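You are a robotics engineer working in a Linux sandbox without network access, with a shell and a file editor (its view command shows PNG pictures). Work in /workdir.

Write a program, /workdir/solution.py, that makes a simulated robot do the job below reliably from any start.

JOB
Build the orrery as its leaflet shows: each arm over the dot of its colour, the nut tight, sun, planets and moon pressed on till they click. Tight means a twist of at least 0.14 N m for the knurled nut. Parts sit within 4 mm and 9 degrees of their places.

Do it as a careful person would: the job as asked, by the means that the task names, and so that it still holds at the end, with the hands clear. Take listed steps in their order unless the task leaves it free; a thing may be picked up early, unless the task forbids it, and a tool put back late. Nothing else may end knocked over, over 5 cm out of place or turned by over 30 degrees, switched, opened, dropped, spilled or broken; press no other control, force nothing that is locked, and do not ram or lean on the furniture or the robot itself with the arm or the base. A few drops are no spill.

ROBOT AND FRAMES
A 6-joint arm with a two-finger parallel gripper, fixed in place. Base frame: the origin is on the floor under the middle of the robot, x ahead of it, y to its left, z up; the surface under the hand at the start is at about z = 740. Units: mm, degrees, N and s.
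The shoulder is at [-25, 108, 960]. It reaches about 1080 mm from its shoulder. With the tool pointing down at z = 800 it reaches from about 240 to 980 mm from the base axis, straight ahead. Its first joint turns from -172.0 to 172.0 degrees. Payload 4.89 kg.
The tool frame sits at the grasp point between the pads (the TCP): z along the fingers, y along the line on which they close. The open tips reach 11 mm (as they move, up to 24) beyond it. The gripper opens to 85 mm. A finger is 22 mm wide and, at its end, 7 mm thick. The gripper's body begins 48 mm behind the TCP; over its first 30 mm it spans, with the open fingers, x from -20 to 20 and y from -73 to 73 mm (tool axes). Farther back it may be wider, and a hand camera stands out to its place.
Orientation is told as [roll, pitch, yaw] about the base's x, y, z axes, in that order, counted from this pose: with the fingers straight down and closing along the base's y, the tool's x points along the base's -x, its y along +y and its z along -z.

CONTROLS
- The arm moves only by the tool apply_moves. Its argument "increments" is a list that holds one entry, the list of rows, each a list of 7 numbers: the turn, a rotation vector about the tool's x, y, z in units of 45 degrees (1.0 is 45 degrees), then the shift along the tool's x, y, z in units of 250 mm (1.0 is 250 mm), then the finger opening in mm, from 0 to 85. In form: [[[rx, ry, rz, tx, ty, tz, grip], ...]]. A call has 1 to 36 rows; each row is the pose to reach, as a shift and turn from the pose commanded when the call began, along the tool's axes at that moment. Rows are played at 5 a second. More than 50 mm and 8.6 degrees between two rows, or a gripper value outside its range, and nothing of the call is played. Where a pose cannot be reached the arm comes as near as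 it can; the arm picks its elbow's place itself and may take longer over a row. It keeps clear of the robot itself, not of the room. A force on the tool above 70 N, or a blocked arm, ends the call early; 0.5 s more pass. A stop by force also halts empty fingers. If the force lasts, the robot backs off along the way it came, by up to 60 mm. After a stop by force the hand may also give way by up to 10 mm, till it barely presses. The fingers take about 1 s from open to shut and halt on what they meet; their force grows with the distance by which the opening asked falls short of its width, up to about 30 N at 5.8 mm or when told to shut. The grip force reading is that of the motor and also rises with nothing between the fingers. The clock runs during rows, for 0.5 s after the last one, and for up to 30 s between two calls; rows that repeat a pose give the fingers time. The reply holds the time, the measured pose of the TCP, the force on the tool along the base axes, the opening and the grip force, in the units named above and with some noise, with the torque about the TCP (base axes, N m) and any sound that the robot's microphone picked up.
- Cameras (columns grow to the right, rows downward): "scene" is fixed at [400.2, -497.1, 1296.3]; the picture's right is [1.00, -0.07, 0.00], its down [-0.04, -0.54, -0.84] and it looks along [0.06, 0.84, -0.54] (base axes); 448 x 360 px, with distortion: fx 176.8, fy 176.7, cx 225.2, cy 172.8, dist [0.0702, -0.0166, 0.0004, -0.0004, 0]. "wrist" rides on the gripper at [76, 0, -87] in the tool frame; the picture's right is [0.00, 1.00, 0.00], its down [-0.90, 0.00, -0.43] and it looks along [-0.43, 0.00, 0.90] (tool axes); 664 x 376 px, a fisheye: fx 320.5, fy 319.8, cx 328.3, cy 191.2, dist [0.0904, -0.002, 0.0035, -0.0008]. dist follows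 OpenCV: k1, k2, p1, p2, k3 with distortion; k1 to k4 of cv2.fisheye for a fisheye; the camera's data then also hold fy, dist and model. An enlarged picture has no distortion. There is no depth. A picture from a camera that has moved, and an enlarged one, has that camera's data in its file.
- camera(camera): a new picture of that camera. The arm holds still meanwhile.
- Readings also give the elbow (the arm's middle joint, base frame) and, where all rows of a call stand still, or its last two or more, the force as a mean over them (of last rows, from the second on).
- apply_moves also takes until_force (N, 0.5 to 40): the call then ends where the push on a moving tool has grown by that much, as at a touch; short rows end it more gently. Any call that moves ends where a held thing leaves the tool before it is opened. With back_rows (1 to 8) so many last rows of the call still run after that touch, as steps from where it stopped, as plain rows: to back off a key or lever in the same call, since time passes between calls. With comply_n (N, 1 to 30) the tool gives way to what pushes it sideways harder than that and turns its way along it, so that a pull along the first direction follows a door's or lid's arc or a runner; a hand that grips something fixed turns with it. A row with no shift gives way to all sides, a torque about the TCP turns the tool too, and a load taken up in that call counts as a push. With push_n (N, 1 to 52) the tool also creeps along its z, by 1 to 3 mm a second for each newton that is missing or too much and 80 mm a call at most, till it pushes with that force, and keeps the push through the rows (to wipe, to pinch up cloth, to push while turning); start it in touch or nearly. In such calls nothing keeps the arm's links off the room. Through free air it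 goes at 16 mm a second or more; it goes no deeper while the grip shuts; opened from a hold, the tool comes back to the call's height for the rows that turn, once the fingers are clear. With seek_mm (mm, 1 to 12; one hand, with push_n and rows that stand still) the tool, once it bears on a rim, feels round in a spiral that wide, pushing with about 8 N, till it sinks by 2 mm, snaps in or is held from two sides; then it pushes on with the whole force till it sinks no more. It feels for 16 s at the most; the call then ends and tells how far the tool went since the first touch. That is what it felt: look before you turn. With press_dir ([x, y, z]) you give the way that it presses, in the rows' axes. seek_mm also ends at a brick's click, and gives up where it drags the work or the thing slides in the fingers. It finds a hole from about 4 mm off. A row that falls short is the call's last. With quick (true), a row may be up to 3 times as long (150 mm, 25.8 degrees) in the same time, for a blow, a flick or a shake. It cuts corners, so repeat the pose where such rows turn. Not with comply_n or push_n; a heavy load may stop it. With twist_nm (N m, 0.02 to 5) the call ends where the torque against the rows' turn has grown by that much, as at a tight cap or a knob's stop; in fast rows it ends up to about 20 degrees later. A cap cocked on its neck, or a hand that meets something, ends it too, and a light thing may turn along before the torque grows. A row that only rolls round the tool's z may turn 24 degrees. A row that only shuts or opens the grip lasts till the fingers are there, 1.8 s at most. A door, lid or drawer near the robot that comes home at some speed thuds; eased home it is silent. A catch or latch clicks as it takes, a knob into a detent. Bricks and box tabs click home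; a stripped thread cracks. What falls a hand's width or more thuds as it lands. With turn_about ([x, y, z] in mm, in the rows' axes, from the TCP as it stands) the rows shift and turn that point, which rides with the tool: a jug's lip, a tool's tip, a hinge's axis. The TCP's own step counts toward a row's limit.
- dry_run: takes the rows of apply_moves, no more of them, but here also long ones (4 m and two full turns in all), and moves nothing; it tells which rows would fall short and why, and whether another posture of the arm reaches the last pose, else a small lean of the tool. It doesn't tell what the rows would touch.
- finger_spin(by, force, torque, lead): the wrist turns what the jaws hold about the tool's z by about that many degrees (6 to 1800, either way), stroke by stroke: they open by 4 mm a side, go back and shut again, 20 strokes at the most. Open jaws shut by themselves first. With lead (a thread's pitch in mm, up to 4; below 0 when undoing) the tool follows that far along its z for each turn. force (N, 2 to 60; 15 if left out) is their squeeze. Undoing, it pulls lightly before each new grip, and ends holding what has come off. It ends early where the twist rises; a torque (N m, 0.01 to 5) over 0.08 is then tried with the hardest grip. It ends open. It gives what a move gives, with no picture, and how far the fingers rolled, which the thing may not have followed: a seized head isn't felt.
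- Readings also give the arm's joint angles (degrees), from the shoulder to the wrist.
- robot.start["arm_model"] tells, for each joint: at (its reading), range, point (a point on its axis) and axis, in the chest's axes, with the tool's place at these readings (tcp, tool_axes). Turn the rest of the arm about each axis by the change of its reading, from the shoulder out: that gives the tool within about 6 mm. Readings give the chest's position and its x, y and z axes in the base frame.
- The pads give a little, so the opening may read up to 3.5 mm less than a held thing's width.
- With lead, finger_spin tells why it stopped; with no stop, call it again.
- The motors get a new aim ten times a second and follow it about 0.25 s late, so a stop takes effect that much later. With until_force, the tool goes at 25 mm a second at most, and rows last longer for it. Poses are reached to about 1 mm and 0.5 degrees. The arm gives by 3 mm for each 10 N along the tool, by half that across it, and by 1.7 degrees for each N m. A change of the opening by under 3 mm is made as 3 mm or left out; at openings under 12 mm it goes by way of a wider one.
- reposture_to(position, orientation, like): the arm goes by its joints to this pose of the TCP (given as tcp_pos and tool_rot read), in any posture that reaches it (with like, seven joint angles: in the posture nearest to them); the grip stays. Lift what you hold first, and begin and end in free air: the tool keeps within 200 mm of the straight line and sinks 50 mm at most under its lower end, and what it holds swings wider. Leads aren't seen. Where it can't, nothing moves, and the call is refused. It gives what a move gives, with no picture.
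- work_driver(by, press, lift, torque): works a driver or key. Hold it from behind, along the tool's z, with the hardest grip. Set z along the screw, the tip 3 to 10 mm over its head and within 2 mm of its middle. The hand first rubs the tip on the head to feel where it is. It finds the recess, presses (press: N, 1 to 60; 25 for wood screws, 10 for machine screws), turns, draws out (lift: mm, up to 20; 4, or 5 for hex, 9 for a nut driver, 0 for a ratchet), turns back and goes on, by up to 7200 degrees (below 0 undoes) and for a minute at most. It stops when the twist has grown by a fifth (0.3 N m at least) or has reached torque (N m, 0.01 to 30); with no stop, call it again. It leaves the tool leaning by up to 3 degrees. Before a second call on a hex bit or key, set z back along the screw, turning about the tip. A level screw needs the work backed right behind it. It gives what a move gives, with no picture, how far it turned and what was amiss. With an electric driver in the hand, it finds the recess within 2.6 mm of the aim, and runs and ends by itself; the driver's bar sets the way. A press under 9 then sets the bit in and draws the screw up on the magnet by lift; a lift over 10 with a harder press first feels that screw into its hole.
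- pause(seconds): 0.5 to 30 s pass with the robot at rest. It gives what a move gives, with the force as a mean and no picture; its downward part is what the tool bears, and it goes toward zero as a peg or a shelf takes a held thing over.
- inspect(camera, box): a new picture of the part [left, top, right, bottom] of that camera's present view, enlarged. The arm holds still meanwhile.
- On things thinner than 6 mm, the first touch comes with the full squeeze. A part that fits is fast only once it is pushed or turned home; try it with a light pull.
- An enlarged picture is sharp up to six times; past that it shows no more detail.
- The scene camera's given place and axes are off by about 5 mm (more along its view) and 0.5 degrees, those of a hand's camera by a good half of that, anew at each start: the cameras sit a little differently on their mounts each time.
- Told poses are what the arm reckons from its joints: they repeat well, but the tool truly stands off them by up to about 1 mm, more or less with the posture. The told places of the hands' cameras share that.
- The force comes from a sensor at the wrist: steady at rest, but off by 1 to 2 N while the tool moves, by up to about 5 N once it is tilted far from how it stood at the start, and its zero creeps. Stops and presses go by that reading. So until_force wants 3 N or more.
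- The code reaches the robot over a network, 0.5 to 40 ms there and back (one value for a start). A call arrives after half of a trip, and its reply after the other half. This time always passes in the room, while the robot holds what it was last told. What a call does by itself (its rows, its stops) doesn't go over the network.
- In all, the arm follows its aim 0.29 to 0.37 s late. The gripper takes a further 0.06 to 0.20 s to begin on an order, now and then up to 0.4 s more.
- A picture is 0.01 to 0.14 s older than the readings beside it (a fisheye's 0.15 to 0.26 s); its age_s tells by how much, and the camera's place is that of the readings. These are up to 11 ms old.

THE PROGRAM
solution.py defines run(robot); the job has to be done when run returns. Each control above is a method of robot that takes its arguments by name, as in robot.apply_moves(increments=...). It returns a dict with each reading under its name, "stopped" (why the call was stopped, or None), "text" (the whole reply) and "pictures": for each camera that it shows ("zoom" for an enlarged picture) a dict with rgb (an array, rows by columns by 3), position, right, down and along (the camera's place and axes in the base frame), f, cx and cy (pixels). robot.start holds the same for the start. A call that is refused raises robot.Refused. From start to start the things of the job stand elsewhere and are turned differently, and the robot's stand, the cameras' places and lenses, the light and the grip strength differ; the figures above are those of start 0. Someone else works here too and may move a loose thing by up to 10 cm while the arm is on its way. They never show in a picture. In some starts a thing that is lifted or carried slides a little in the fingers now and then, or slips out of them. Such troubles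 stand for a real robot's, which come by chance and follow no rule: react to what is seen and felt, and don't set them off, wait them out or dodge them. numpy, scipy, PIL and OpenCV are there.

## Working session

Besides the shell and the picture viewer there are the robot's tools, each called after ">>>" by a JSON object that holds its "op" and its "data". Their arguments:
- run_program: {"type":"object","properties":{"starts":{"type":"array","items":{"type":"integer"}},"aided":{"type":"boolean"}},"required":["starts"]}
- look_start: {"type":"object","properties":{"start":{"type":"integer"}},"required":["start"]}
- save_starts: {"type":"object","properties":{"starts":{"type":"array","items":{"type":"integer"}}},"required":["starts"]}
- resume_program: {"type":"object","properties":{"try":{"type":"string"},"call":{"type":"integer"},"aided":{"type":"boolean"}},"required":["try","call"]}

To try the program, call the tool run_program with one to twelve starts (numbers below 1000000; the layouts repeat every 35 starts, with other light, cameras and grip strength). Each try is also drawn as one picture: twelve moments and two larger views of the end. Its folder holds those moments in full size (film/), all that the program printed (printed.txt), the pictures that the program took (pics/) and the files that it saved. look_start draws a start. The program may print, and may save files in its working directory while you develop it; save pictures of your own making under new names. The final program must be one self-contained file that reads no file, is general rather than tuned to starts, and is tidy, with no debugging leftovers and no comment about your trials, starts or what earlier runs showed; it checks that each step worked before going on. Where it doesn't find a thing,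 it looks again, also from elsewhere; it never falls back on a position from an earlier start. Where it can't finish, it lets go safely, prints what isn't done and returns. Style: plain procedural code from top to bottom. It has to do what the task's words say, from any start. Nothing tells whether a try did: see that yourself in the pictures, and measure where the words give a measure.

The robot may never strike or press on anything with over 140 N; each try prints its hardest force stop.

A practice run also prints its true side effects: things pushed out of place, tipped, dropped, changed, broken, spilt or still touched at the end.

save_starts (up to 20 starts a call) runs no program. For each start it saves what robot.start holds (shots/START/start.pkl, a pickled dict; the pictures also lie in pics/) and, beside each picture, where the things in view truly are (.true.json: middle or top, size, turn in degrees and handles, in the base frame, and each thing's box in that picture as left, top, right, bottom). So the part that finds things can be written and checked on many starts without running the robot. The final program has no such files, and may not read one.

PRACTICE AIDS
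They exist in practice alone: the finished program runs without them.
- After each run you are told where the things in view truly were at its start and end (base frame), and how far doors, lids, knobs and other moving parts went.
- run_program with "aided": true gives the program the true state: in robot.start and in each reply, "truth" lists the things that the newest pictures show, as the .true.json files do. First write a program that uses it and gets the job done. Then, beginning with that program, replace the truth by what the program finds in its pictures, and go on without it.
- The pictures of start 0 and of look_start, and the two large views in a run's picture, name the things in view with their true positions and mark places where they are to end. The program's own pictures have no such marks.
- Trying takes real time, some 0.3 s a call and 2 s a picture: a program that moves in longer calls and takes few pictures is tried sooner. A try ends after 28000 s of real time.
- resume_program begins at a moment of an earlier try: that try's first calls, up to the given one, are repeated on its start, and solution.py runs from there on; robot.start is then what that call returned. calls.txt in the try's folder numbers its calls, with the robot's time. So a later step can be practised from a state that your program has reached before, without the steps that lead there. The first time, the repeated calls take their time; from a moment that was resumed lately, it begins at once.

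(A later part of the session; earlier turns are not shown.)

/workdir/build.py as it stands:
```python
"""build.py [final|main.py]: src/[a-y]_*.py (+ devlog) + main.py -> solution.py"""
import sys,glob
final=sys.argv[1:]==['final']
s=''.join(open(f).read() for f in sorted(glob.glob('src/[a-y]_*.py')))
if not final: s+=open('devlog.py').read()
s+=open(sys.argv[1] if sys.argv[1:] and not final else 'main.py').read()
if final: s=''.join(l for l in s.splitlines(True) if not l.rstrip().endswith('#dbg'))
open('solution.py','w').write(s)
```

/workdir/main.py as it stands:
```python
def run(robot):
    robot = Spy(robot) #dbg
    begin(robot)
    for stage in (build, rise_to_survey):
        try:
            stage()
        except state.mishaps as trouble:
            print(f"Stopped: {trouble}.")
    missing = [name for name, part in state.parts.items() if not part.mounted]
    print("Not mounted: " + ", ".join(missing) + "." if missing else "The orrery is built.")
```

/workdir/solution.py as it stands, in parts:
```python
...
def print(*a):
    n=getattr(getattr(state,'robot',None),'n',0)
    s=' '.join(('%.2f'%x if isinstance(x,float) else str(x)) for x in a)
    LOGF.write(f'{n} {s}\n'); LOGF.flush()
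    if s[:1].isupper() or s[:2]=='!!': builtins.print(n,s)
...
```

```bash
cd /workdir && python3 build.py final && python3 lint.py; wc -l solution.py; awk 'length>120' solution.py | wc -l; grep -n "dbg\|log.txt\|open(" solution.py | head; diff <(cat final_074.py) solution.py | head -250
```

```text
unused top ['run'] dups []
dial_outline unused ['view'] undefined [] shadows []
attrs never read {'blur'}
2371 lines; >120: 0 >130: 0
   ? 2316 print(f"Setting down: {trouble}.")
   ? 2331 print(f"{part.name.capitalize()}: {trouble}.")
   ? 2369 print(f"Stopped: {trouble}.")
   ? 2371 print("Not mounted: " + ", ".join(missing) + "." if missing else "The orrery is built.")
2371 solution.py
0
1219c1219
< def height_map(without=None, built=()):
---
> def height_map(without=None, built=(), overhang=True):
1222c1222
<     A leaflet counts as a wall, unless that one part lies at its foot.
---
>     A leaflet counts as a wall, unless that one part lies at its foot. Without overhang, mounted parts are left out.
1230c1230
<             clouds.append(cloud(part, *mounted_pose(part)))
---
>             clouds += [cloud(part, *mounted_pose(part))] if overhang else []
1251c1251
< def obstacles(without=None, built=()):
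---
> def obstacles(without=None, built=(), overhang=True):
1253c1253
<     heights = height_map(without, built)
---
>     heights = height_map(without, built, overhang)
1416,1417c1416,1417
<         pan = pan_of(state.p)
<         fly(at_height(state.arm.origin + heading(pan) * 600, TABLE + 220), tool_frame(pan))
---
>         pan, go = pan_of(state.p), fly if state.clutter is not None else move
>         go(at_height(state.arm.origin + heading(pan) * 600, TABLE + 220), tool_frame(pan))
1631a1632,1635
>     shift, sight = at - held_pose()[0], unit(at - view.eye)
>     if part.kind == "sphere" and abs(shift @ aside) < 0.8:
>         # It has not slid, so the grasp tells its distance from the camera better than its size in the picture does.
>         at = at - sight * (shift @ sight)
1825,1828c1829,1860
< def take(part, grasp):
<     part.failed.append((grasp.p, grasp.R))
<     state.grip = grasp.opening
<     approach(grasp.p, grasp.R, grasp.leeway)
---
> def side_grasp(part):
>     """A grasp of a part under the orrery's arms, with the entry beside them from which the leaning hand slides in.
> 
>     On the last of its way the hand may nudge an arm, which gives by its play.
>     """
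>     whole, below = obstacles(part), obstacles(part, overhang=False)
>     mounted = [cloud(other, *mounted_pose(other)) for other in state.parts.values() if other.mounted]
>     overhang, below.links = KDTree(np.vstack(mounted)), whole.links
> 
>     def way_cost(grasp):
>         hand = hand_shape(round(grasp.width), round(grasp.opening))
>         laden = np.vstack([hand, (cloud(part, part.at, part.axes)[::3] - grasp.p) @ grasp.R])
>         way = grasp.p + np.outer(np.arange(0, 85, 6), unit(at_height(-grasp.R[:, 2], 0)) + UP / 10)
>         least, worst = np.inf, 0.0
>         for i, p in enumerate(way):
>             gap = min(overhang.query(way[max(i, 2)] + hand @ grasp.R.T, distance_upper_bound=20)[0].min(), 20)
>             worst = max(worst, crowding(below, p, grasp.R, hand, 0.0) + (20 - gap) / 2)
>             if gap < 3.5 or worst > least:
>                 break
>             cost = worst + crowding(whole, p, grasp.R, laden)
>             if cost < least:
>                 least, grasp.entry = cost, p
>         return least
> 
>     grasps = [grasp for grasp in all_grasps(part, part.at, part.axes) if grasp.R[2, 2] > -0.97]
>     if part.kind == "sphere":
>         grasps += [loose_grasp(part, part.at, part.axes, yaw, lean, 11)
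>                    for yaw in range(0, 360, 10) for lean in (53, 60)]
>     return best_grasp(part, grasps, below, way_cost)
> 
> 
> def close_on(part, grasp):
1834a1867,1890
> 
> 
> def draw_out(part, grasp):
>     """Takes a part in a side grasp. Whatever happens, the hand comes back out the way it went in."""
>     approach(grasp.entry, grasp.R)
>     try:
>         move(grasp.p, step=4, until_force=4)
>         if length(state.p - grasp.p) > grasp.leeway:
>             raise Trouble("the hand met something on its way in")
>         close_on(part, grasp)
>         move(grasp.entry, step=4)
>     except Trouble:
>         move(grasp.entry, step=4)
>         raise
> 
> 
> def take(part, grasp):
>     part.failed.append((grasp.p, grasp.R))
>     state.grip = grasp.opening
>     if hasattr(grasp, "entry"):
>         draw_out(part, grasp)
>     else:
>         approach(grasp.p, grasp.R, grasp.leeway)
>         close_on(part, grasp)
1849,1850c1905,1906
<     roll = posture(*state.aim).joints[5]
<     for i, spot in enumerate(free_spots(part, 42 if part.kind == "sphere" else 55)):
---
>     roll, room = posture(*state.aim).joints[5], 42 if part.kind == "sphere" else 55
>     for i, spot in enumerate(free_spots(part, room) or free_spots(part, room - 10) or free_spots(part, room - 18)):
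1942a1999,2000
>         if min(cost_of(grasp), cost_of(easy)) > 10 and state.parts["purple arm"].mounted:
>             easy = min(easy, side_grasp(part), key=cost_of)
1968a2027
> PIN_GIVE = 0.3              # How far a pin on an arm leans out at the first touch.
2193c2252,2253
<     move(*pose_for(state.hold, top + UP * (part.stem + 3), axes), step=14)
---
>     outwards = unit(at_height(pin_place(part), 0) - at_height(state.base, 0))
>     move(*pose_for(state.hold, top + outwards * PIN_GIVE + UP * (part.stem + 3), axes), step=14)
2240c2300
<     state.flight, state.barred = [], []
---
>     state.flight, state.barred, state.clutter = [], [], None
```

```bash
cd /workdir && cp solution.py final_079.py && rm -rf src_079 && cp -r src src_079 && python3 -c "import ast;ast.parse(open('solution.py').read());print('ok')"
```

```text
ok
```

>>> {"op": "run_program", "data": {"starts": [310,313,317,320,323,327,331,332]}}

```text
start 310: the program ran to its end; ended at 1945 s after 752 calls; force stops 0; side effects: none; picture: runs/079_start310/film.png
truly, at the start (base frame, mm): orrery base middle [712.0, 418.0, 812.0], turned -42.0 degrees; gear wheel middle [701.0, 76.0, 745.0], turned -166.0 degrees; purple arm middle [520.0, 516.0, 786.0], turned 46.0 degrees; orange arm middle [396.0, 486.0, 780.0], turned -128.0 degrees; red arm middle [556.0, 346.0, 774.0], turned -52.0 degrees; blue arm middle [594.0, 675.0, 768.0], turned -126.0 degrees; green arm middle [701.0, 607.0, 762.0], turned 11.0 degrees; black arm middle [578.0, 216.0, 756.0], turned -51.0 degrees; purple planet middle [772.0, 293.0, 755.0], turned 100.0 degrees; orange planet middle [860.0, 481.0, 753.0], turned -73.0 degrees; blue planet middle [882.0, 235.0, 761.0], turned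 138.0 degrees; green planet middle [833.0, 102.0, 748.0], turned -137.0 degrees; knurled nut middle [847.0, 369.0, 746.0], turned 124.0 degrees; yellow sun middle [989.0, 199.0, 756.0], turned -45.0 degrees; green candle middle [219.0, 502.0, 795.0], turned -45.0 degrees; green candle middle [262.0, 544.0, 795.0], turned -45.0 degrees
truly, at the end (base frame, mm): orrery base middle [712.0, 418.0, 812.0], turned -42.0 degrees; gear wheel middle [712.0, 418.0, 785.0], turned -162.0 degrees; purple arm middle [727.0, 486.0, 836.0], turned 78.0 degrees; orange arm middle [757.0, 377.0, 841.0], turned -43.0 degrees; red arm middle [665.0, 402.0, 848.0], turned -162.0 degrees; blue arm middle [766.0, 434.0, 853.0], turned 17.0 degrees; green arm middle [688.0, 440.0, 860.0], turned 138.0 degrees; black arm middle [707.0, 394.0, 866.0], turned -103.0 degrees; purple planet middle [743.0, 556.0, 889.0], turned 100.0 degrees; orange planet middle [803.0, 334.0, 892.0], turned -17.0 degrees; red planet middle [616.0, 386.0, 887.0], turned 27.0 degrees; blue planet middle [794.0, 443.0, 887.0], turned 80.0 degrees; white moon middle [825.0, 453.0, 881.0], turned 15.0 degrees; green planet middle [662.0, 463.0, 889.0], turned 123.0 degrees; black planet middle [701.0, 367.0, 886.0], turned -95.0 degrees; knurled nut middle [712.0, 418.0, 869.0], turned 64.0 degrees
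Blue planet: it is hemmed in, so others go first.
Moon: the moon is no longer in the fingers.
Blue planet: the arm cannot get there.
Sun: the arm cannot get there.
The orrery is built.

start 313: the program ran to its end; ended at 1775 s after 701 calls; force stops 0; side effects: none; picture: runs/079_start313/film.png
truly, at the start (base frame, mm): orrery base middle [651.0, 276.0, 812.0], turned -45.0 degrees; gear wheel middle [496.0, 141.0, 745.0], turned 170.0 degrees; purple arm middle [505.0, 308.0, 786.0], turned -138.0 degrees; orange arm middle [381.0, 345.0, 780.0], turned -61.0 degrees; red arm middle [440.0, 540.0, 774.0], turned -149.0 degrees; blue arm middle [467.0, 444.0, 768.0], turned 41.0 degrees; green arm middle [619.0, 541.0, 762.0], turned 156.0 degrees; black arm middle [708.0, 442.0, 756.0], turned -66.0 degrees; purple planet middle [624.0, 127.0, 755.0], turned -91.0 degrees; orange planet middle [843.0, 50.0, 753.0], turned 154.0 degrees; red planet middle [658.0, 70.0, 747.0], turned -59.0 degrees; blue planet middle [760.0, 9.0, 749.0], turned -117.0 degrees; white moon middle [564.0, 170.0, 746.0], turned 34.0 degrees; green planet middle [766.0, 319.0, 748.0], turned 137.0 degrees; black planet middle [908.0, 278.0, 746.0], turned 21.0 degrees; knurled nut middle [748.0, 187.0, 746.0], turned 178.0 degrees
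truly, at the end (base frame, mm): orrery base middle [651.0, 276.0, 812.0], turned -45.0 degrees; gear wheel middle [651.0, 276.0, 785.0], turned -103.0 degrees; purple arm middle [669.0, 343.0, 836.0], turned 75.0 degrees; orange arm middle [693.0, 233.0, 841.0], turned -45.0 degrees; red arm middle [603.0, 262.0, 848.0], turned -165.0 degrees; blue arm middle [704.0, 290.0, 853.0], turned 15.0 degrees; green arm middle [628.0, 299.0, 860.0], turned 135.0 degrees; black arm middle [644.0, 252.0, 866.0], turned -106.0 degrees; purple planet middle [687.0, 413.0, 889.0], turned -130.0 degrees; orange planet middle [738.0, 188.0, 891.0], turned 6.0 degrees; red planet middle [553.0, 248.0, 887.0], turned 126.0 degrees; blue planet middle [733.0, 297.0, 887.0], turned 123.0 degrees; green planet middle [603.0, 324.0, 889.0], turned 160.0 degrees; black planet middle [636.0, 226.0, 886.0], turned 152.0 degrees; knurled nut middle [651.0, 276.0, 869.0], turned -61.0 degrees; yellow sun middle [651.0, 276.0, 898.0], turned -89.0 degrees
Sun: it is hemmed in, so others go first.
Orange planet: it is hemmed in, so others go first.
The orrery is built.

start 317: the program ran to its end; ended at 2011 s after 785 calls; force stops 0; side effects: none; picture: runs/079_start317/film.png
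truly, at the start (base frame, mm): orrery base middle [615.0, 311.0, 812.0], turned -45.0 degrees; gear wheel middle [684.0, 187.0, 745.0], turned -33.0 degrees; purple arm middle [540.0, 120.0, 786.0], turned -14.0 degrees; orange arm middle [406.0, 564.0, 780.0], turned 28.0 degrees; red arm middle [370.0, 382.0, 774.0], turned 31.0 degrees; blue arm middle [484.0, 413.0, 768.0], turned -43.0 degrees; green arm middle [580.0, 510.0, 762.0], turned -168.0 degrees; black arm middle [444.0, 212.0, 756.0], turned -173.0 degrees; purple planet middle [948.0, 185.0, 755.0], turned -55.0 degrees; orange planet middle [760.0, 120.0, 765.0], turned -127.0 degrees; red planet middle [737.0, 285.0, 747.0], turned -10.0 degrees; blue planet middle [677.0, 433.0, 749.0], turned 93.0 degrees; white moon middle [751.0, 344.0, 746.0], turned -71.0 degrees; green planet middle [817.0, 295.0, 748.0], turned -50.0 degrees; black planet middle [635.0, 25.0, 746.0], turned 166.0 degrees; knurled nut middle [578.0, -50.0, 746.0], turned -119.0 degrees
truly, at the end (base frame, mm): orrery base middle [615.0, 311.0, 812.0], turned -45.0 degrees; gear wheel middle [615.0, 311.0, 785.0], turned -165.0 degrees; purple arm middle [633.0, 379.0, 836.0], turned 75.0 degrees; orange arm middle [658.0, 268.0, 841.0], turned -45.0 degrees; red arm middle [567.0, 298.0, 848.0], turned -165.0 degrees; blue arm middle [669.0, 325.0, 853.0], turned 15.0 degrees; green arm middle [592.0, 334.0, 860.0], turned 135.0 degrees; black arm middle [608.0, 287.0, 866.0], turned -107.0 degrees; purple planet middle [652.0, 448.0, 889.0], turned 144.0 degrees; orange planet middle [702.0, 224.0, 891.0], turned -15.0 degrees; red planet middle [517.0, 284.0, 887.0], turned -85.0 degrees; blue planet middle [698.0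, 333.0, 887.0], turned 83.0 degrees; white moon middle [729.0, 341.0, 881.0], turned -126.0 degrees; green planet middle [567.0, 359.0, 889.0], turned 68.0 degrees; black planet middle [601.0, 261.0, 886.0], turned -131.0 degrees; knurled nut middle [615.0, 311.0, 869.0], turned 139.0 degrees
Sun: it is hemmed in, so others go first.
Moon: the fingers did not close on the moon.
Blue planet: the blue planet is no longer in the fingers.
The orrery is built.

start 320: the program ran to its end; ended at 1854 s after 708 calls; force stops 0; side effects: none; picture: runs/079_start320/film.png
truly, at the start (base frame, mm): orrery base middle [656.0, 392.0, 812.0], turned -48.0 degrees; gear wheel middle [632.0, 93.0, 745.0], turned 168.0 degrees; purple arm middle [546.0, 262.0, 786.0], turned -85.0 degrees; orange arm middle [436.0, 385.0, 780.0], turned 128.0 degrees; red arm middle [417.0, 554.0, 774.0], turned 73.0 degrees; blue arm middle [528.0, 534.0, 768.0], turned 36.0 degrees; green arm middle [613.0, 666.0, 762.0], turned -76.0 degrees; black arm middle [708.0, 570.0, 756.0], turned 131.0 degrees; purple planet middle [713.0, 203.0, 755.0], turned 121.0 degrees; orange planet middle [1002.0, 225.0, 753.0], turned 154.0 degrees; red planet middle [797.0, 317.0, 747.0], turned -134.0 degrees; blue planet middle [981.0, 291.0, 749.0], turned 76.0 degrees; green planet middle [911.0, 240.0, 760.0], turned -145.0 degrees; knurled nut middle [879.0, 398.0, 746.0], turned 76.0 degrees; yellow sun middle [748.0, 481.0, 756.0], turned 176.0 degrees; green candle middle [262.0, 545.0, 795.0], turned -45.0 degrees
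truly, at the end (base frame, mm): orrery base middle [656.0, 392.0, 812.0], turned -48.0 degrees; gear wheel middle [656.0, 392.0, 785.0], turned -46.0 degrees; purple arm middle [678.0, 459.0, 836.0], turned 72.0 degrees; orange arm middle [696.0, 348.0, 841.0], turned -48.0 degrees; red arm middle [608.0, 382.0, 848.0], turned -168.0 degrees; blue arm middle [710.0, 404.0, 853.0], turned 12.0 degrees; green arm middle [634.0, 417.0, 860.0], turned 132.0 degrees; black arm middle [649.0, 369.0, 866.0], turned -108.0 degrees; purple planet middle [700.0, 527.0, 889.0], turned 0.0 degrees; orange planet middle [739.0, 301.0, 891.0], turned 128.0 degrees; red planet middle [557.0, 371.0, 887.0], turned 76.0 degrees; blue planet middle [740.0, 410.0, 887.0], turned 116.0 degrees; white moon middle [771.0, 417.0, 881.0], turned 57.0 degrees; green planet middle [610.0, 443.0, 889.0], turned -12.0 degrees; black planet middle [640.0, 343.0, 886.0], turned 171.0 degrees; knurled nut middle [656.0, 392.0, 869.0], turned 71.0 degrees
Moon: it is hemmed in, so others go first.
Green planet: it is hemmed in, so others go first.
The orrery is built.

start 323: the program ran to its end; ended at 2620 s after 1005 calls; force stops 0; side effects: none; picture: runs/079_start323/film.png
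truly, at the start (base frame, mm): orrery base middle [706.0, 74.0, 812.0], turned -86.0 degrees; gear wheel middle [562.0, -94.0, 745.0], turned -105.0 degrees; purple arm middle [496.0, 195.0, 786.0], turned 95.0 degrees; orange arm middle [748.0, 379.0, 780.0], turned 2.0 degrees; red arm middle [701.0, 440.0, 774.0], turned -6.0 degrees; blue arm middle [782.0, 312.0, 768.0], turned 17.0 degrees; green arm middle [734.0, 206.0, 762.0], turned -25.0 degrees; black arm middle [552.0, 6.0, 756.0], turned -176.0 degrees; purple planet middle [611.0, -72.0, 755.0], turned -177.0 degrees; orange planet middle [718.0, -153.0, 765.0], turned 26.0 degrees; red planet middle [765.0, -83.0, 747.0], turned 75.0 degrees; blue planet middle [569.0, -225.0, 749.0], turned 166.0 degrees; white moon middle [889.0, -118.0, 746.0], turned -19.0 degrees; green planet middle [896.0, -10.0, 748.0], turned -146.0 degrees; black planet middle [828.0, -26.0, 746.0], turned 86.0 degrees; knurled nut middle [782.0, -45.0, 746.0], turned 20.0 degrees
truly, at the end (base frame, mm): orrery base middle [706.0, 73.0, 812.0], turned -86.0 degrees; gear wheel middle [707.0, 73.0, 785.0], turned -146.0 degrees; purple arm middle [765.0, 112.0, 836.0], turned 34.0 degrees; orange arm middle [711.0, 13.0, 841.0], turned -86.0 degrees; red arm middle [662.0, 94.0, 848.0], turned 154.0 degrees; blue arm middle [756.0, 49.0, 853.0], turned -26.0 degrees; green arm middle [703.0, 106.0, 860.0], turned 97.0 degrees; black arm middle [686.0, 59.0, 866.0], turned -145.0 degrees; purple planet middle [825.0, 152.0, 889.0], turned 82.0 degrees; orange planet middle [715.0, -49.0, 892.0], turned 173.0 degrees; red planet middle [614.0, 116.0, 887.0], turned -5.0 degrees; blue planet middle [783.0, 35.0, 887.0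], turned 87.0 degrees; white moon middle [812.0, 21.0, 882.0], turned 61.0 degrees; green planet middle [699.0, 141.0, 888.0], turned 49.0 degrees; black planet middle [664.0, 44.0, 886.0], turned 27.0 degrees; knurled nut middle [706.0, 73.0, 869.0], turned -25.0 degrees
Orange planet: it is hemmed in, so others go first.
Red planet: it is hemmed in, so others go first.
Moon: the fingers did not close on the moon.
Green planet: the green planet is no longer in the fingers.
Green planet: the green planet is no longer in the fingers.
Purple arm: the purple arm is no longer in the fingers.
Orange arm: the orange arm is no longer in the fingers.
Orange arm: the orange arm is no longer in the fingers.
Orange planet: the orange planet is no longer in the fingers.
The orrery is built.

start 327: the program ran to its end; ended at 2131 s after 813 calls; force stops 0; side effects: none; picture: runs/079_start327/film.png
truly, at the start (base frame, mm): orrery base middle [721.0, 205.0, 812.0], turned -45.0 degrees; gear wheel middle [594.0, 25.0, 745.0], turned 41.0 degrees; purple arm middle [594.0, 320.0, 786.0], turned 50.0 degrees; orange arm middle [664.0, 471.0, 780.0], turned -7.0 degrees; red arm middle [525.0, 533.0, 774.0], turned 2.0 degrees; blue arm middle [533.0, 361.0, 768.0], turned 33.0 degrees; green arm middle [620.0, 141.0, 762.0], turned 123.0 degrees; black arm middle [500.0, 167.0, 756.0], turned 166.0 degrees; purple planet middle [855.0, 5.0, 767.0], turned -49.0 degrees; orange planet middle [671.0, 63.0, 753.0], turned -40.0 degrees; red planet middle [648.0, 276.0, 747.0], turned -58.0 degrees; blue planet middle [881.0, 104.0, 761.0], turned -51.0 degrees; white moon middle [712.0, 365.0, 746.0], turned 167.0 degrees; green planet middle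 [602.0, 7.0, 757.0], turned 116.0 degrees; knurled nut middle [870.0, 210.0, 746.0], turned -131.0 degrees; yellow sun middle [1012.0, 51.0, 756.0], turned -28.0 degrees
truly, at the end (base frame, mm): orrery base middle [721.0, 205.0, 812.0], turned -45.0 degrees; gear wheel middle [722.0, 205.0, 785.0], turned -105.0 degrees; purple arm middle [739.0, 273.0, 836.0], turned 75.0 degrees; orange arm middle [764.0, 162.0, 841.0], turned -45.0 degrees; red arm middle [674.0, 192.0, 848.0], turned -165.0 degrees; blue arm middle [775.0, 219.0, 854.0], turned 15.0 degrees; green arm middle [698.0, 228.0, 860.0], turned 135.0 degrees; black arm middle [715.0, 181.0, 866.0], turned -104.0 degrees; purple planet middle [758.0, 342.0, 889.0], turned 115.0 degrees; orange planet middle [808.0, 117.0, 892.0], turned 61.0 degrees; red planet middle [624.0, 178.0, 887.0], turned -102.0 degrees; blue planet middle [803.0, 226.0, 888.0], turned 115.0 degrees; white moon middle [780.0, 273.0, 746.0], turned 63.0 degrees; green planet middle [673.0, 253.0, 888.0], turned -18.0 degrees; black planet middle [709.0, 154.0, 885.0], turned 120.0 degrees; knurled nut middle [721.0, 205.0, 869.0], turned 148.0 degrees
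Purple planet: it is hemmed in, so others go first.
Blue planet: it is hemmed in, so others go first.
Black planet: the fingers did not close on the black planet.
Moon: the moon is not on its pin.
Moon: the hand met something on its way down.
Moon: the hand met something on its way down.
Moon: the hand met something on its way down.
Moon: the hand met something on its way down.
Moon: the hand met something on its way down.
Moon: the hand met something on its way down.
Not mounted: moon.

start 331: the program ran to its end; ended at 2176 s after 817 calls; force stops 0; side effects: none; picture: runs/079_start331/film.png
truly, at the start (base frame, mm): orrery base middle [650.0, 347.0, 812.0], turned -45.0 degrees; gear wheel middle [556.0, 158.0, 745.0], turned 146.0 degrees; purple arm middle [379.0, 356.0, 786.0], turned 113.0 degrees; orange arm middle [451.0, 650.0, 780.0], turned 2.0 degrees; red arm middle [291.0, 443.0, 774.0], turned -145.0 degrees; blue arm middle [451.0, 505.0, 768.0], turned 41.0 degrees; green arm middle [550.0, 276.0, 762.0], turned 148.0 degrees; black arm middle [584.0, 518.0, 756.0], turned 104.0 degrees; purple planet middle [937.0, 151.0, 755.0], turned 92.0 degrees; orange planet middle [786.0, 326.0, 753.0], turned -29.0 degrees; red planet middle [666.0, 188.0, 747.0], turned 95.0 degrees; blue planet middle [718.0, 449.0, 749.0], turned 16.0 degrees; white moon middle [704.0, 109.0, 746.0], turned -147.0 degrees; green planet middle [735.0, 480.0, 748.0], turned 93.0 degrees; black planet middle [987.0, 234.0, 746.0], turned -47.0 degrees; knurled nut middle [625.0, 89.0, 746.0], turned 134.0 degrees
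truly, at the end (base frame, mm): orrery base middle [651.0, 347.0, 812.0], turned -45.0 degrees; gear wheel middle [651.0, 347.0, 785.0], turned 75.0 degrees; purple arm middle [669.0, 414.0, 836.0], turned 75.0 degrees; orange arm middle [693.0, 304.0, 841.0], turned -45.0 degrees; red arm middle [603.0, 334.0, 848.0], turned -165.0 degrees; blue arm middle [705.0, 361.0, 853.0], turned 15.0 degrees; green arm middle [628.0, 370.0, 860.0], turned 135.0 degrees; black arm middle [644.0, 323.0, 866.0], turned -106.0 degrees; purple planet middle [688.0, 484.0, 889.0], turned -68.0 degrees; orange planet middle [738.0, 260.0, 891.0], turned 69.0 degrees; red planet middle [553.0, 320.0, 887.0], turned 73.0 degrees; blue planet middle [734.0, 368.0, 887.0], turned -1.0 degrees; white moon middle [765.0, 376.0, 881.0], turned 19.0 degrees; green planet middle [603.0, 395.0, 889.0], turned -70.0 degrees; black planet middle [637.0, 297.0, 886.0], turned -19.0 degrees; knurled nut middle [651.0, 347.0, 869.0], turned 133.0 degrees
Moon: the fingers did not close on the moon.
Moon: the fingers did not close on the moon.
Blue planet: the blue planet did not slide down its pin.
Blue planet: the blue planet did not slide down its pin.
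The orrery is built.

start 332: the program ran to its end; ended at 2287 s after 854 calls; force stops 0; side effects: none; picture: runs/079_start332/film.png
truly, at the start (base frame, mm): orrery base middle [782.0, 202.0, 812.0], turned -51.0 degrees; gear wheel middle [769.0, 20.0, 745.0], turned 159.0 degrees; purple arm middle [734.0, 374.0, 786.0], turned 44.0 degrees; orange arm middle [633.0, 376.0, 780.0], turned 55.0 degrees; red arm middle [558.0, 428.0, 774.0], turned 62.0 degrees; blue arm middle [613.0, 143.0, 768.0], turned 144.0 degrees; green arm middle [851.0, 399.0, 762.0], turned 38.0 degrees; black arm middle [620.0, 251.0, 756.0], turned -161.0 degrees; purple planet middle [1060.0, 178.0, 755.0], turned -15.0 degrees; orange planet middle [905.0, 140.0, 753.0], turned -43.0 degrees; red planet middle [719.0, 43.0, 747.0], turned -105.0 degrees; blue planet middle [1051.0, 26.0, 749.0], turned 147.0 degrees; green planet middle [874.0, 297.0, 748.0], turned -145.0 degrees; black planet middle [975.0, 269.0, 746.0], turned 35.0 degrees; knurled nut middle [928.0, 284.0, 746.0], turned 138.0 degrees; yellow sun middle [841.0, -10.0, 756.0], turned -13.0 degrees
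truly, at the end (base frame, mm): orrery base middle [782.0, 202.0, 812.0], turned -51.0 degrees; gear wheel middle [782.0, 202.0, 785.0], turned -173.0 degrees; purple arm middle [807.0, 267.0, 836.0], turned 69.0 degrees; orange arm middle [819.0, 155.0, 841.0], turned -51.0 degrees; red arm middle [733.0, 193.0, 848.0], turned -171.0 degrees; blue arm middle [837.0, 210.0, 853.0], turned 9.0 degrees; green arm middle [761.0, 227.0, 860.0], turned 129.0 degrees; black arm middle [773.0, 179.0, 866.0], turned -112.0 degrees; purple planet middle [833.0, 334.0, 889.0], turned -175.0 degrees; orange planet middle [858.0, 105.0, 891.0], turned -3.0 degrees; red planet middle [682.0, 185.0, 887.0], turned 77.0 degrees; blue planet middle [867.0, 215.0, 887.0], turned 109.0 degrees; green planet middle [739.0, 255.0, 889.0], turned -169.0 degrees; black planet middle [763.0, 153.0, 886.0], turned -65.0 degrees; knurled nut middle [782.0, 202.0, 869.0], turned -11.0 degrees; yellow sun middle [782.0, 202.0, 898.0], turned -95.0 degrees
Blue planet: it is hemmed in, so others go first.
Green planet: the green planet is no longer in the fingers.
Black planet: the black planet is no longer in the fingers.
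Green planet: the arm cannot get there.
Green planet: the arm cannot get there.
Black planet: the black planet is no longer in the fingers.
Orange arm: the orange arm is no longer in the fingers.
Blue planet: the blue planet is no longer in the fingers.
The orrery is built.
```

View /workdir/runs/079_start327/film.png

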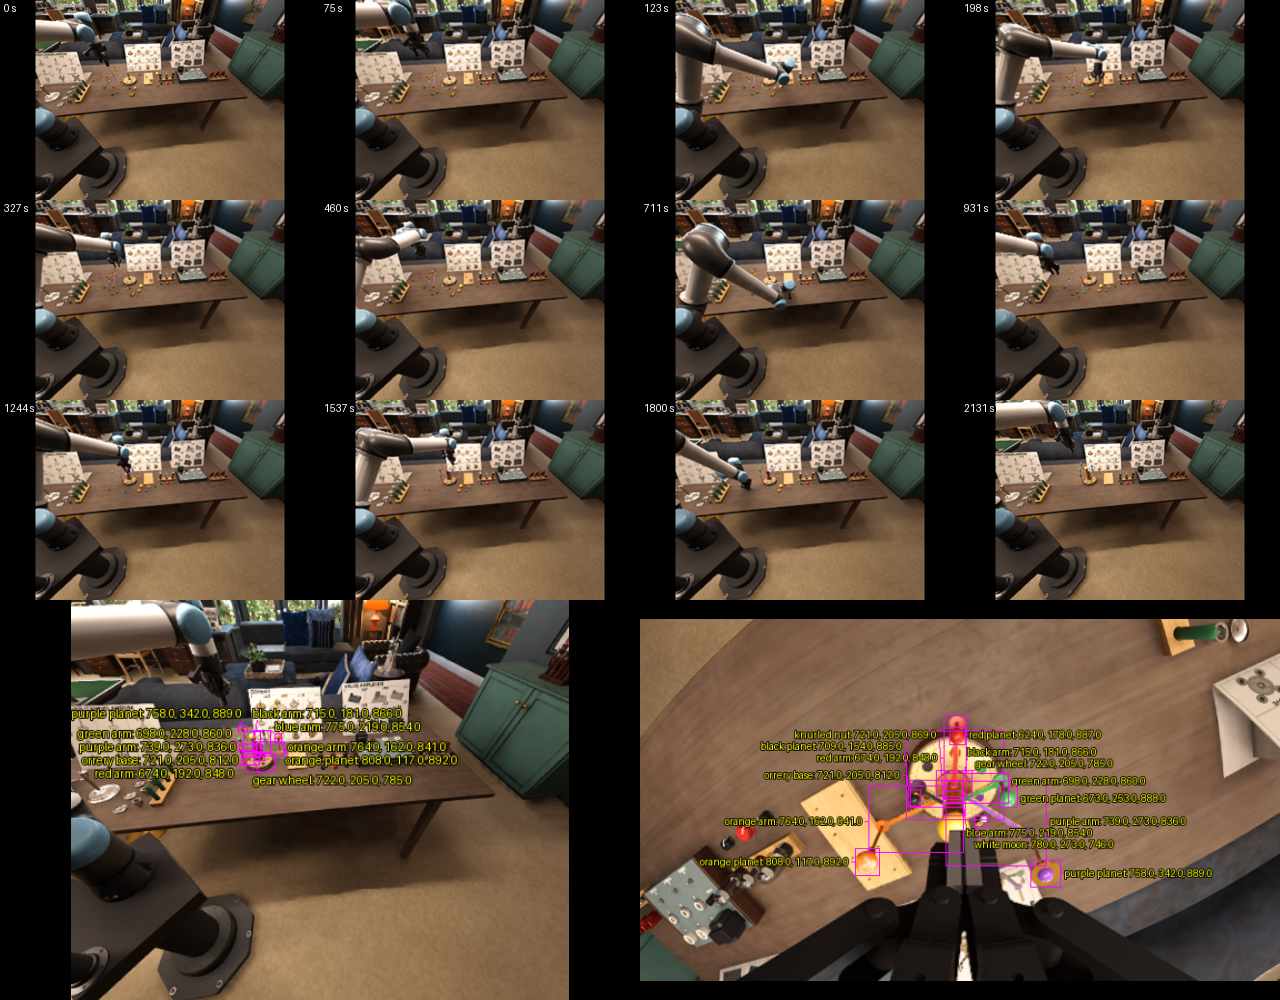

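```bash
cd /workdir && wc -l runs/079_start327/calls.txt && sed -n 560,813p runs/079_start327/calls.txt | cut -c1-170 | head -120; ls runs/079_start327/ runs/079_start327/pics | tail -80 | tr '\n' ' '
```

```text
813 runs/079_start327/calls.txt
560 1511.0 s apply_moves
561 1512.7 s apply_moves
562 1514.3 s apply_moves
563 1518.5 s apply_moves
564 1518.5 s inspect
565 1522.0 s apply_moves
566 1522.0 s inspect
567 1525.0 s apply_moves
568 1525.0 s inspect
569 1527.0 s apply_moves
570 1528.8 s apply_moves
571 1534.3 s apply_moves
572 1536.6 s apply_moves
573 1538.0 s apply_moves
574 1539.3 s apply_moves
575 1540.6 s apply_moves
576 1542.0 s apply_moves
577 1544.9 s apply_moves
578 1546.2 s apply_moves
579 1547.8 s apply_moves
580 1551.8 s apply_moves
581 1554.6 s apply_moves
582 1554.6 s inspect
583 1559.8 s apply_moves
584 1561.7 s apply_moves
585 1561.7 s inspect
586 1563.8 s apply_moves
587 1563.8 s inspect
588 1568.0 s apply_moves
589 1568.0 s inspect
590 1573.5 s apply_moves
591 1573.5 s inspect
592 1575.8 s apply_moves
593 1575.9 s inspect
594 1578.3 s apply_moves
595 1578.3 s inspect
596 1581.8 s apply_moves
597 1581.9 s inspect
598 1589.0 s apply_moves
599 1596.0 s apply_moves
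600 1598.8 s apply_moves
601 1598.8 s inspect
602 1602.3 s apply_moves
603 1602.3 s inspect
604 1608.4 s apply_moves
605 1615.2 s apply_moves
606 1616.4 s apply_moves
607 1617.9 s apply_moves
608 1620.7 s apply_moves
609 1620.7 s inspect
610 1624.2 s apply_moves
611 1625.5 s apply_moves
612 1625.5 s inspect
613 1637.1 s apply_moves
614 1638.5 s apply_moves
615 1645.4 s apply_moves
616 1646.7 s apply_moves
617 1647.9 s apply_moves
618 1650.7 s apply_moves
619 1650.7 s inspect
620 1656.0 s apply_moves
621 1656.1 s inspect
622 1663.3 s apply_moves
623 1670.3 s apply_moves
624 1673.1 s apply_moves
625 1673.1 s inspect
626 1676.6 s apply_moves
627 1676.7 s inspect
628 1683.2 s apply_moves
629 1689.8 s apply_moves
630 1692.8 s apply_moves
631 1692.8 s inspect
632 1696.4 s apply_moves
633 1696.4 s inspect
634 1702.5 s apply_moves
635 1709.2 s apply_moves
636 1710.5 s apply_moves
637 1711.8 s apply_moves
638 1716.2 s apply_moves
639 1717.4 s apply_moves
640 1717.4 s inspect
641 1721.0 s apply_moves
642 1721.0 s inspect
643 1728.9 s apply_moves
644 1735.8 s apply_moves
645 1737.5 s apply_moves
646 1739.1 s apply_moves
647 1743.5 s apply_moves
648 1743.5 s inspect
649 1747.0 s apply_moves
650 1747.0 s inspect
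651 1751.1 s apply_moves
652 1751.1 s inspect
653 1753.1 s apply_moves
654 1755.0 s apply_moves
655 1760.4 s apply_moves
656 1762.7 s apply_moves
657 1765.1 s apply_moves
658 1766.3 s apply_moves
659 1767.6 s apply_moves
660 1769.3 s apply_moves
661 1771.4 s apply_moves
662 1772.9 s apply_moves
663 1774.8 s apply_moves
664 1776.2 s apply_moves
665 1778.1 s apply_moves
666 1781.0 s apply_moves
667 1784.5 s apply_moves
668 1784.6 s inspect
669 1788.1 s apply_moves
670 1788.1 s inspect
671 1791.9 s apply_moves
672 1798.9 s apply_moves
673 1800.3 s apply_moves
674 1802.0 s apply_moves
675 1807.7 s apply_moves
676 1807.8 s inspect
677 1811.3 s apply_moves
678 1811.3 s inspect
679 1815.5 s apply_moves
648_zoom.json 648_zoom.png 650_zoom.json 650_zoom.png 652_zoom.json 652_zoom.png 654_zoom.json 654_zoom.png 658_zoom.json 658_zoom.png 660_zoom.json 660_zoom.png 667_zoom.json 667_zoom.png 670_zoom.json 670_zoom.png 677_zoom.json 677_zoom.png 679_zoom.json 679_zoom.png 683_zoom.json 683_zoom.png 685_zoom.json 685_zoom.png 689_zoom.json 689_zoom.png 691_zoom.json 691_zoom.png 699_zoom.json 699_zoom.png 701_zoom.json 701_zoom.png 707_zoom.json 707_zoom.png 709_zoom.json 709_zoom.png 711_zoom.json 711_zoom.png 727_zoom.json 727_zoom.png 729_zoom.json 729_zoom.png 736_zoom.json 736_zoom.png 738_zoom.json 738_zoom.png 740_zoom.json 740_zoom.png 742_zoom.json 742_zoom.png 759_zoom.json 759_zoom.png 761_zoom.json 761_zoom.png 767_zoom.json 767_zoom.png 769_zoom.json 769_zoom.png 771_zoom.json 771_zoom.png 788_zoom.json 788_zoom.png 790_zoom.json 790_zoom.png 796_zoom.json 796_zoom.png 798_zoom.json 798_zoom.png 800_zoom.json 800_zoom.png 816_zoom.json 816_zoom.png 819_zoom.json 819_zoom.png 825_zoom.json 825_zoom.png 827_zoom.json 827_zoom.png 829_zoom.json 829_zoom.png 
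```

```bash
cd /workdir && sed -n 1560,1700p solution.py
```

```text
            fit = fit_ring(views, part, sighting.at, sighting.yaw)
        if fit[2] > 0.58 and has_room(part, *fit[:2]):
            yield fit[:2]
    for at, axes, quality in fit_fallen(views, part, middle, radius)[:1]:
        if quality > 0.5:
            yield (at, axes) if is_lying(part, axes) else fit_ring(views, part, at, bearing(axes[:, 0]))[:2]


def look_for(part, at, axes):
    """Looks closely for a part near this pose, and notes its pose if it is there."""
    out = part.reach / 2 if part.kind == "arm" else 0.0
    middle, radius = at + axes[:, 0] * out, 50 + 0.8 * out
    views = look_at(at_height(middle, max(middle[2], TABLE) + 6), radius, part, 3 if part.fell and out else 2)
    for part.at, part.axes in close_fits(views, part, middle, radius) if views else []:
        forget_clutter(cloud(part, part.at, part.axes))
        return True
    return False


def follow_up(part, found, views, middle, radius):
    """Looks closely at sightings of a part, then where the views may show it fallen. Tells whether it is found."""
    return (any(look_for(part, one.at, turn(UP, one.yaw)) for one in found)
            or any(look_for(part, at, np.eye(3)) for at in brass_spots(views, part, middle, radius + 70))
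            or any(look_for(part, at, axes) for at, axes, _ in fit_fallen(views, part, middle, radius)[:3]))


def locate(part):
    """Finds a loose part: where it was last seen, round about there, or anywhere on the table."""
    if part.at is not None:
        last = part.at
        if look_for(part, last, part.axes):
            return
        part.at, last = None, at_height(last, TABLE + 10)
        radius = 170 + 0.5 * getattr(part, "reach", 0)
        views = look_at(last, radius, count=4)
        if views and follow_up(part, sightings(views, part, last, radius)[:2], views, last, radius):
            return
    if part.kind == "sphere" and not part.fell and follow_up(part, likely_places(part)[:5], [], state.base, 580):
        return
    survey()
    part.at, part.fell = None, True
    if not follow_up(part, likely_places(part)[:6], state.survey, state.base, 580):
        raise Trouble(f"the {part.name} is not to be seen")


def see_held():
    """Measures from a picture how the held part sits in the fingers. Gives the picture."""
    part = state.held
    at, axes = held_pose()
    view = close_view(at + axes[:, 2] * (part.height if part.kind != "sphere" else -3), 33)

    def in_sight(*pose):
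        outline = part_outline(part, *pose, view.eye)
        return usable(view, outline, project(view, outline[:, :3])).sum() + 1

    def score(pose):
        return edge_score(view, part_outline(part, *pose, view.eye), 5.0) * min(in_sight(*pose) / expected, 1)

    def merit(place, frame, quality):
        return (quality * min(in_sight(place, frame) / expected, 1) - 0.03 * max(length(place - at) - 2, 0)
                - 0.007 * max(angle_between(frame[:, 2], axes[:, 2]) - 3, 0))

    aside, expected = unit(np.cross(at - view.eye, state.R[:, 1])), in_sight(at, axes)
    slid = [(at + aside * shift, axes) for shift in np.arange(-10, 10.1, 1.0)]
    turned = [(place, turn(hinge, angle) @ axes) for place, _ in slid
              for hinge in state.R.T[:2] for angle in (-30, -20, -10, 10, 20, 30)]
    fits = [fit_part([view], part, *start, [2, 0.5, 2, 3, 5, 4], frame=state.R)
            for start in ((at, axes), max(slid, key=score), max(turned, key=score))]
    fits.append(fit_part([view], part, at, axes, [1, 0.3, 0.2, 0.4, 0.4, 0.8], frame=state.R))
    at, axes, quality = fits[np.argmax(np.add([merit(*fit) for fit in fits], [0.04, 0.01, 0, 0]))]
    if quality < (0.33 if part.kind == "sphere" else 0.45):
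        raise Trouble(f"the {part.name} does not sit in the fingers as it should")
    shift, sight = at - held_pose()[0], unit(at - view.eye)
    if part.kind == "sphere" and abs(shift @ aside) < 0.8:
        # It has not slid, so the grasp tells its distance from the camera better than its size in the picture does.
        at = at - sight * (shift @ sight)
    state.hold = state.R.T @ (at - state.p), state.R.T @ axes
    return view


# ---------------------------------------------------------------- taking and setting down
# A grasp has the tool's pose, how far short of it the hand may stop (leeway), the width between the pads,
# the least that this may come to, the opening beforehand, and a cost.

def ring_grasp(part, at, yaw, lean):
    """An arm is taken by the hub with one finger over its bar, the gear and the nut by the rim."""
    R, slope = tool_frame(yaw, lean), np.radians(abs(lean))
    offset = 7.0 if (part.kind == "gear" and lean) or (part.kind == "arm" and abs(lean) > 30) else 0.0
    tips = 5.2 + 2.5 * np.tan(slope) + offset / 12 if part.kind == "arm" else 2.0 + (11 - offset) * np.sin(slope)
    p = at_height(at, rest_level(at[2]) + tips) + R[:, 0] * np.sign(lean) * offset - R[:, 2] * tip_reach(part.width)
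    return Record(p=p, R=R, width=part.width, least=part.width, cost=abs(lean) / 40, leeway=2.5)


def ball_grasp(part, at, axes, yaw, lean, inset=11.0, deepest=8.0):
    """The pads on the ball, at most inset from their lower long edge, with the fingers just clear of the ground."""
    R, cos, sin = tool_frame(yaw, lean), np.cos(np.radians(lean)), abs(np.sin(np.radians(lean)))
    room = at[2] - rest_level(cloud(part, at, axes)[:, 2].min()) - 1.3
    inset = min(inset, room / (cos + sin)) if lean else inset
    deep = min((room - inset * sin) / cos, 0.8 * part.radius, deepest)
    p = at + R[:, 2] * (deep - tip_reach(part.width)) + R[:, 0] * np.copysign(11 - inset, lean)
    cost = abs(lean) / 40 + max(0.0, 4 - min(deep, inset, 22 - inset))
    return Record(p=p, R=R, width=part.width, least=part.width, cost=cost, leeway=max(deep / cos - 0.5, 2.5))


def loose_grasp(part, at, axes, yaw, lean, inset):
    """A grasp round a lying sphere and whatever of its sleeve comes between the pads. It may turn as they shut."""
    grasp = ball_grasp(part, at, axes, yaw, lean, inset)
    x, y, _ = ((cloud(part, at, axes) - grasp.p) @ grasp.R).T
    low, high = min(y[np.abs(x) < 12].min(), -part.radius), max(y[np.abs(x) < 12].max(), part.radius)
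    deeper = tip_reach(grasp.width) - tip_reach(min(high - low, grasp.width))
    grasp.p = grasp.p + grasp.R @ [0, (low + high) / 2, deeper]
    grasp.width, grasp.least = high - low, 2 * part.radius
    grasp.cost += min(abs(wrapped(yaw - bearing(axes[:, 2]), 180)) / 15, 3.5) + 0.5 * (inset != 11)
    return grasp


def tilt_of(axes):
    return angle_between(axes[:, 2], UP)


def is_lying(part, axes):
    return tilt_of(axes) > (20 if part.kind == "sphere" else 7)


def tilted(part, axes, R, tilt):
    """The axes of a part in a tool with orientation R, turned the least way to this tilt. An arm's bar comes level."""
    if part.kind == "arm":
        axes = swing(axes[:, 0], at_height(axes[:, 0], 0)) @ axes
    hinge = np.cross(axes[:, 2], UP) if tilt_of(axes) < 160 else -R[:, 1]
    return turn(hinge, tilt_of(axes) - tilt) @ axes


def rest_level(z):
    """The height of what a thing rests on, given its lowest point as measured."""
    return TABLE if z < TABLE + 2.5 else z


def firm_grasps(part, at, axes):
    """The grasps that are good for mounting an upright part."""
    if part.kind == "arm":
        return [ring_grasp(part, at, bearing(axes[:, 0]) + side, lean)
```

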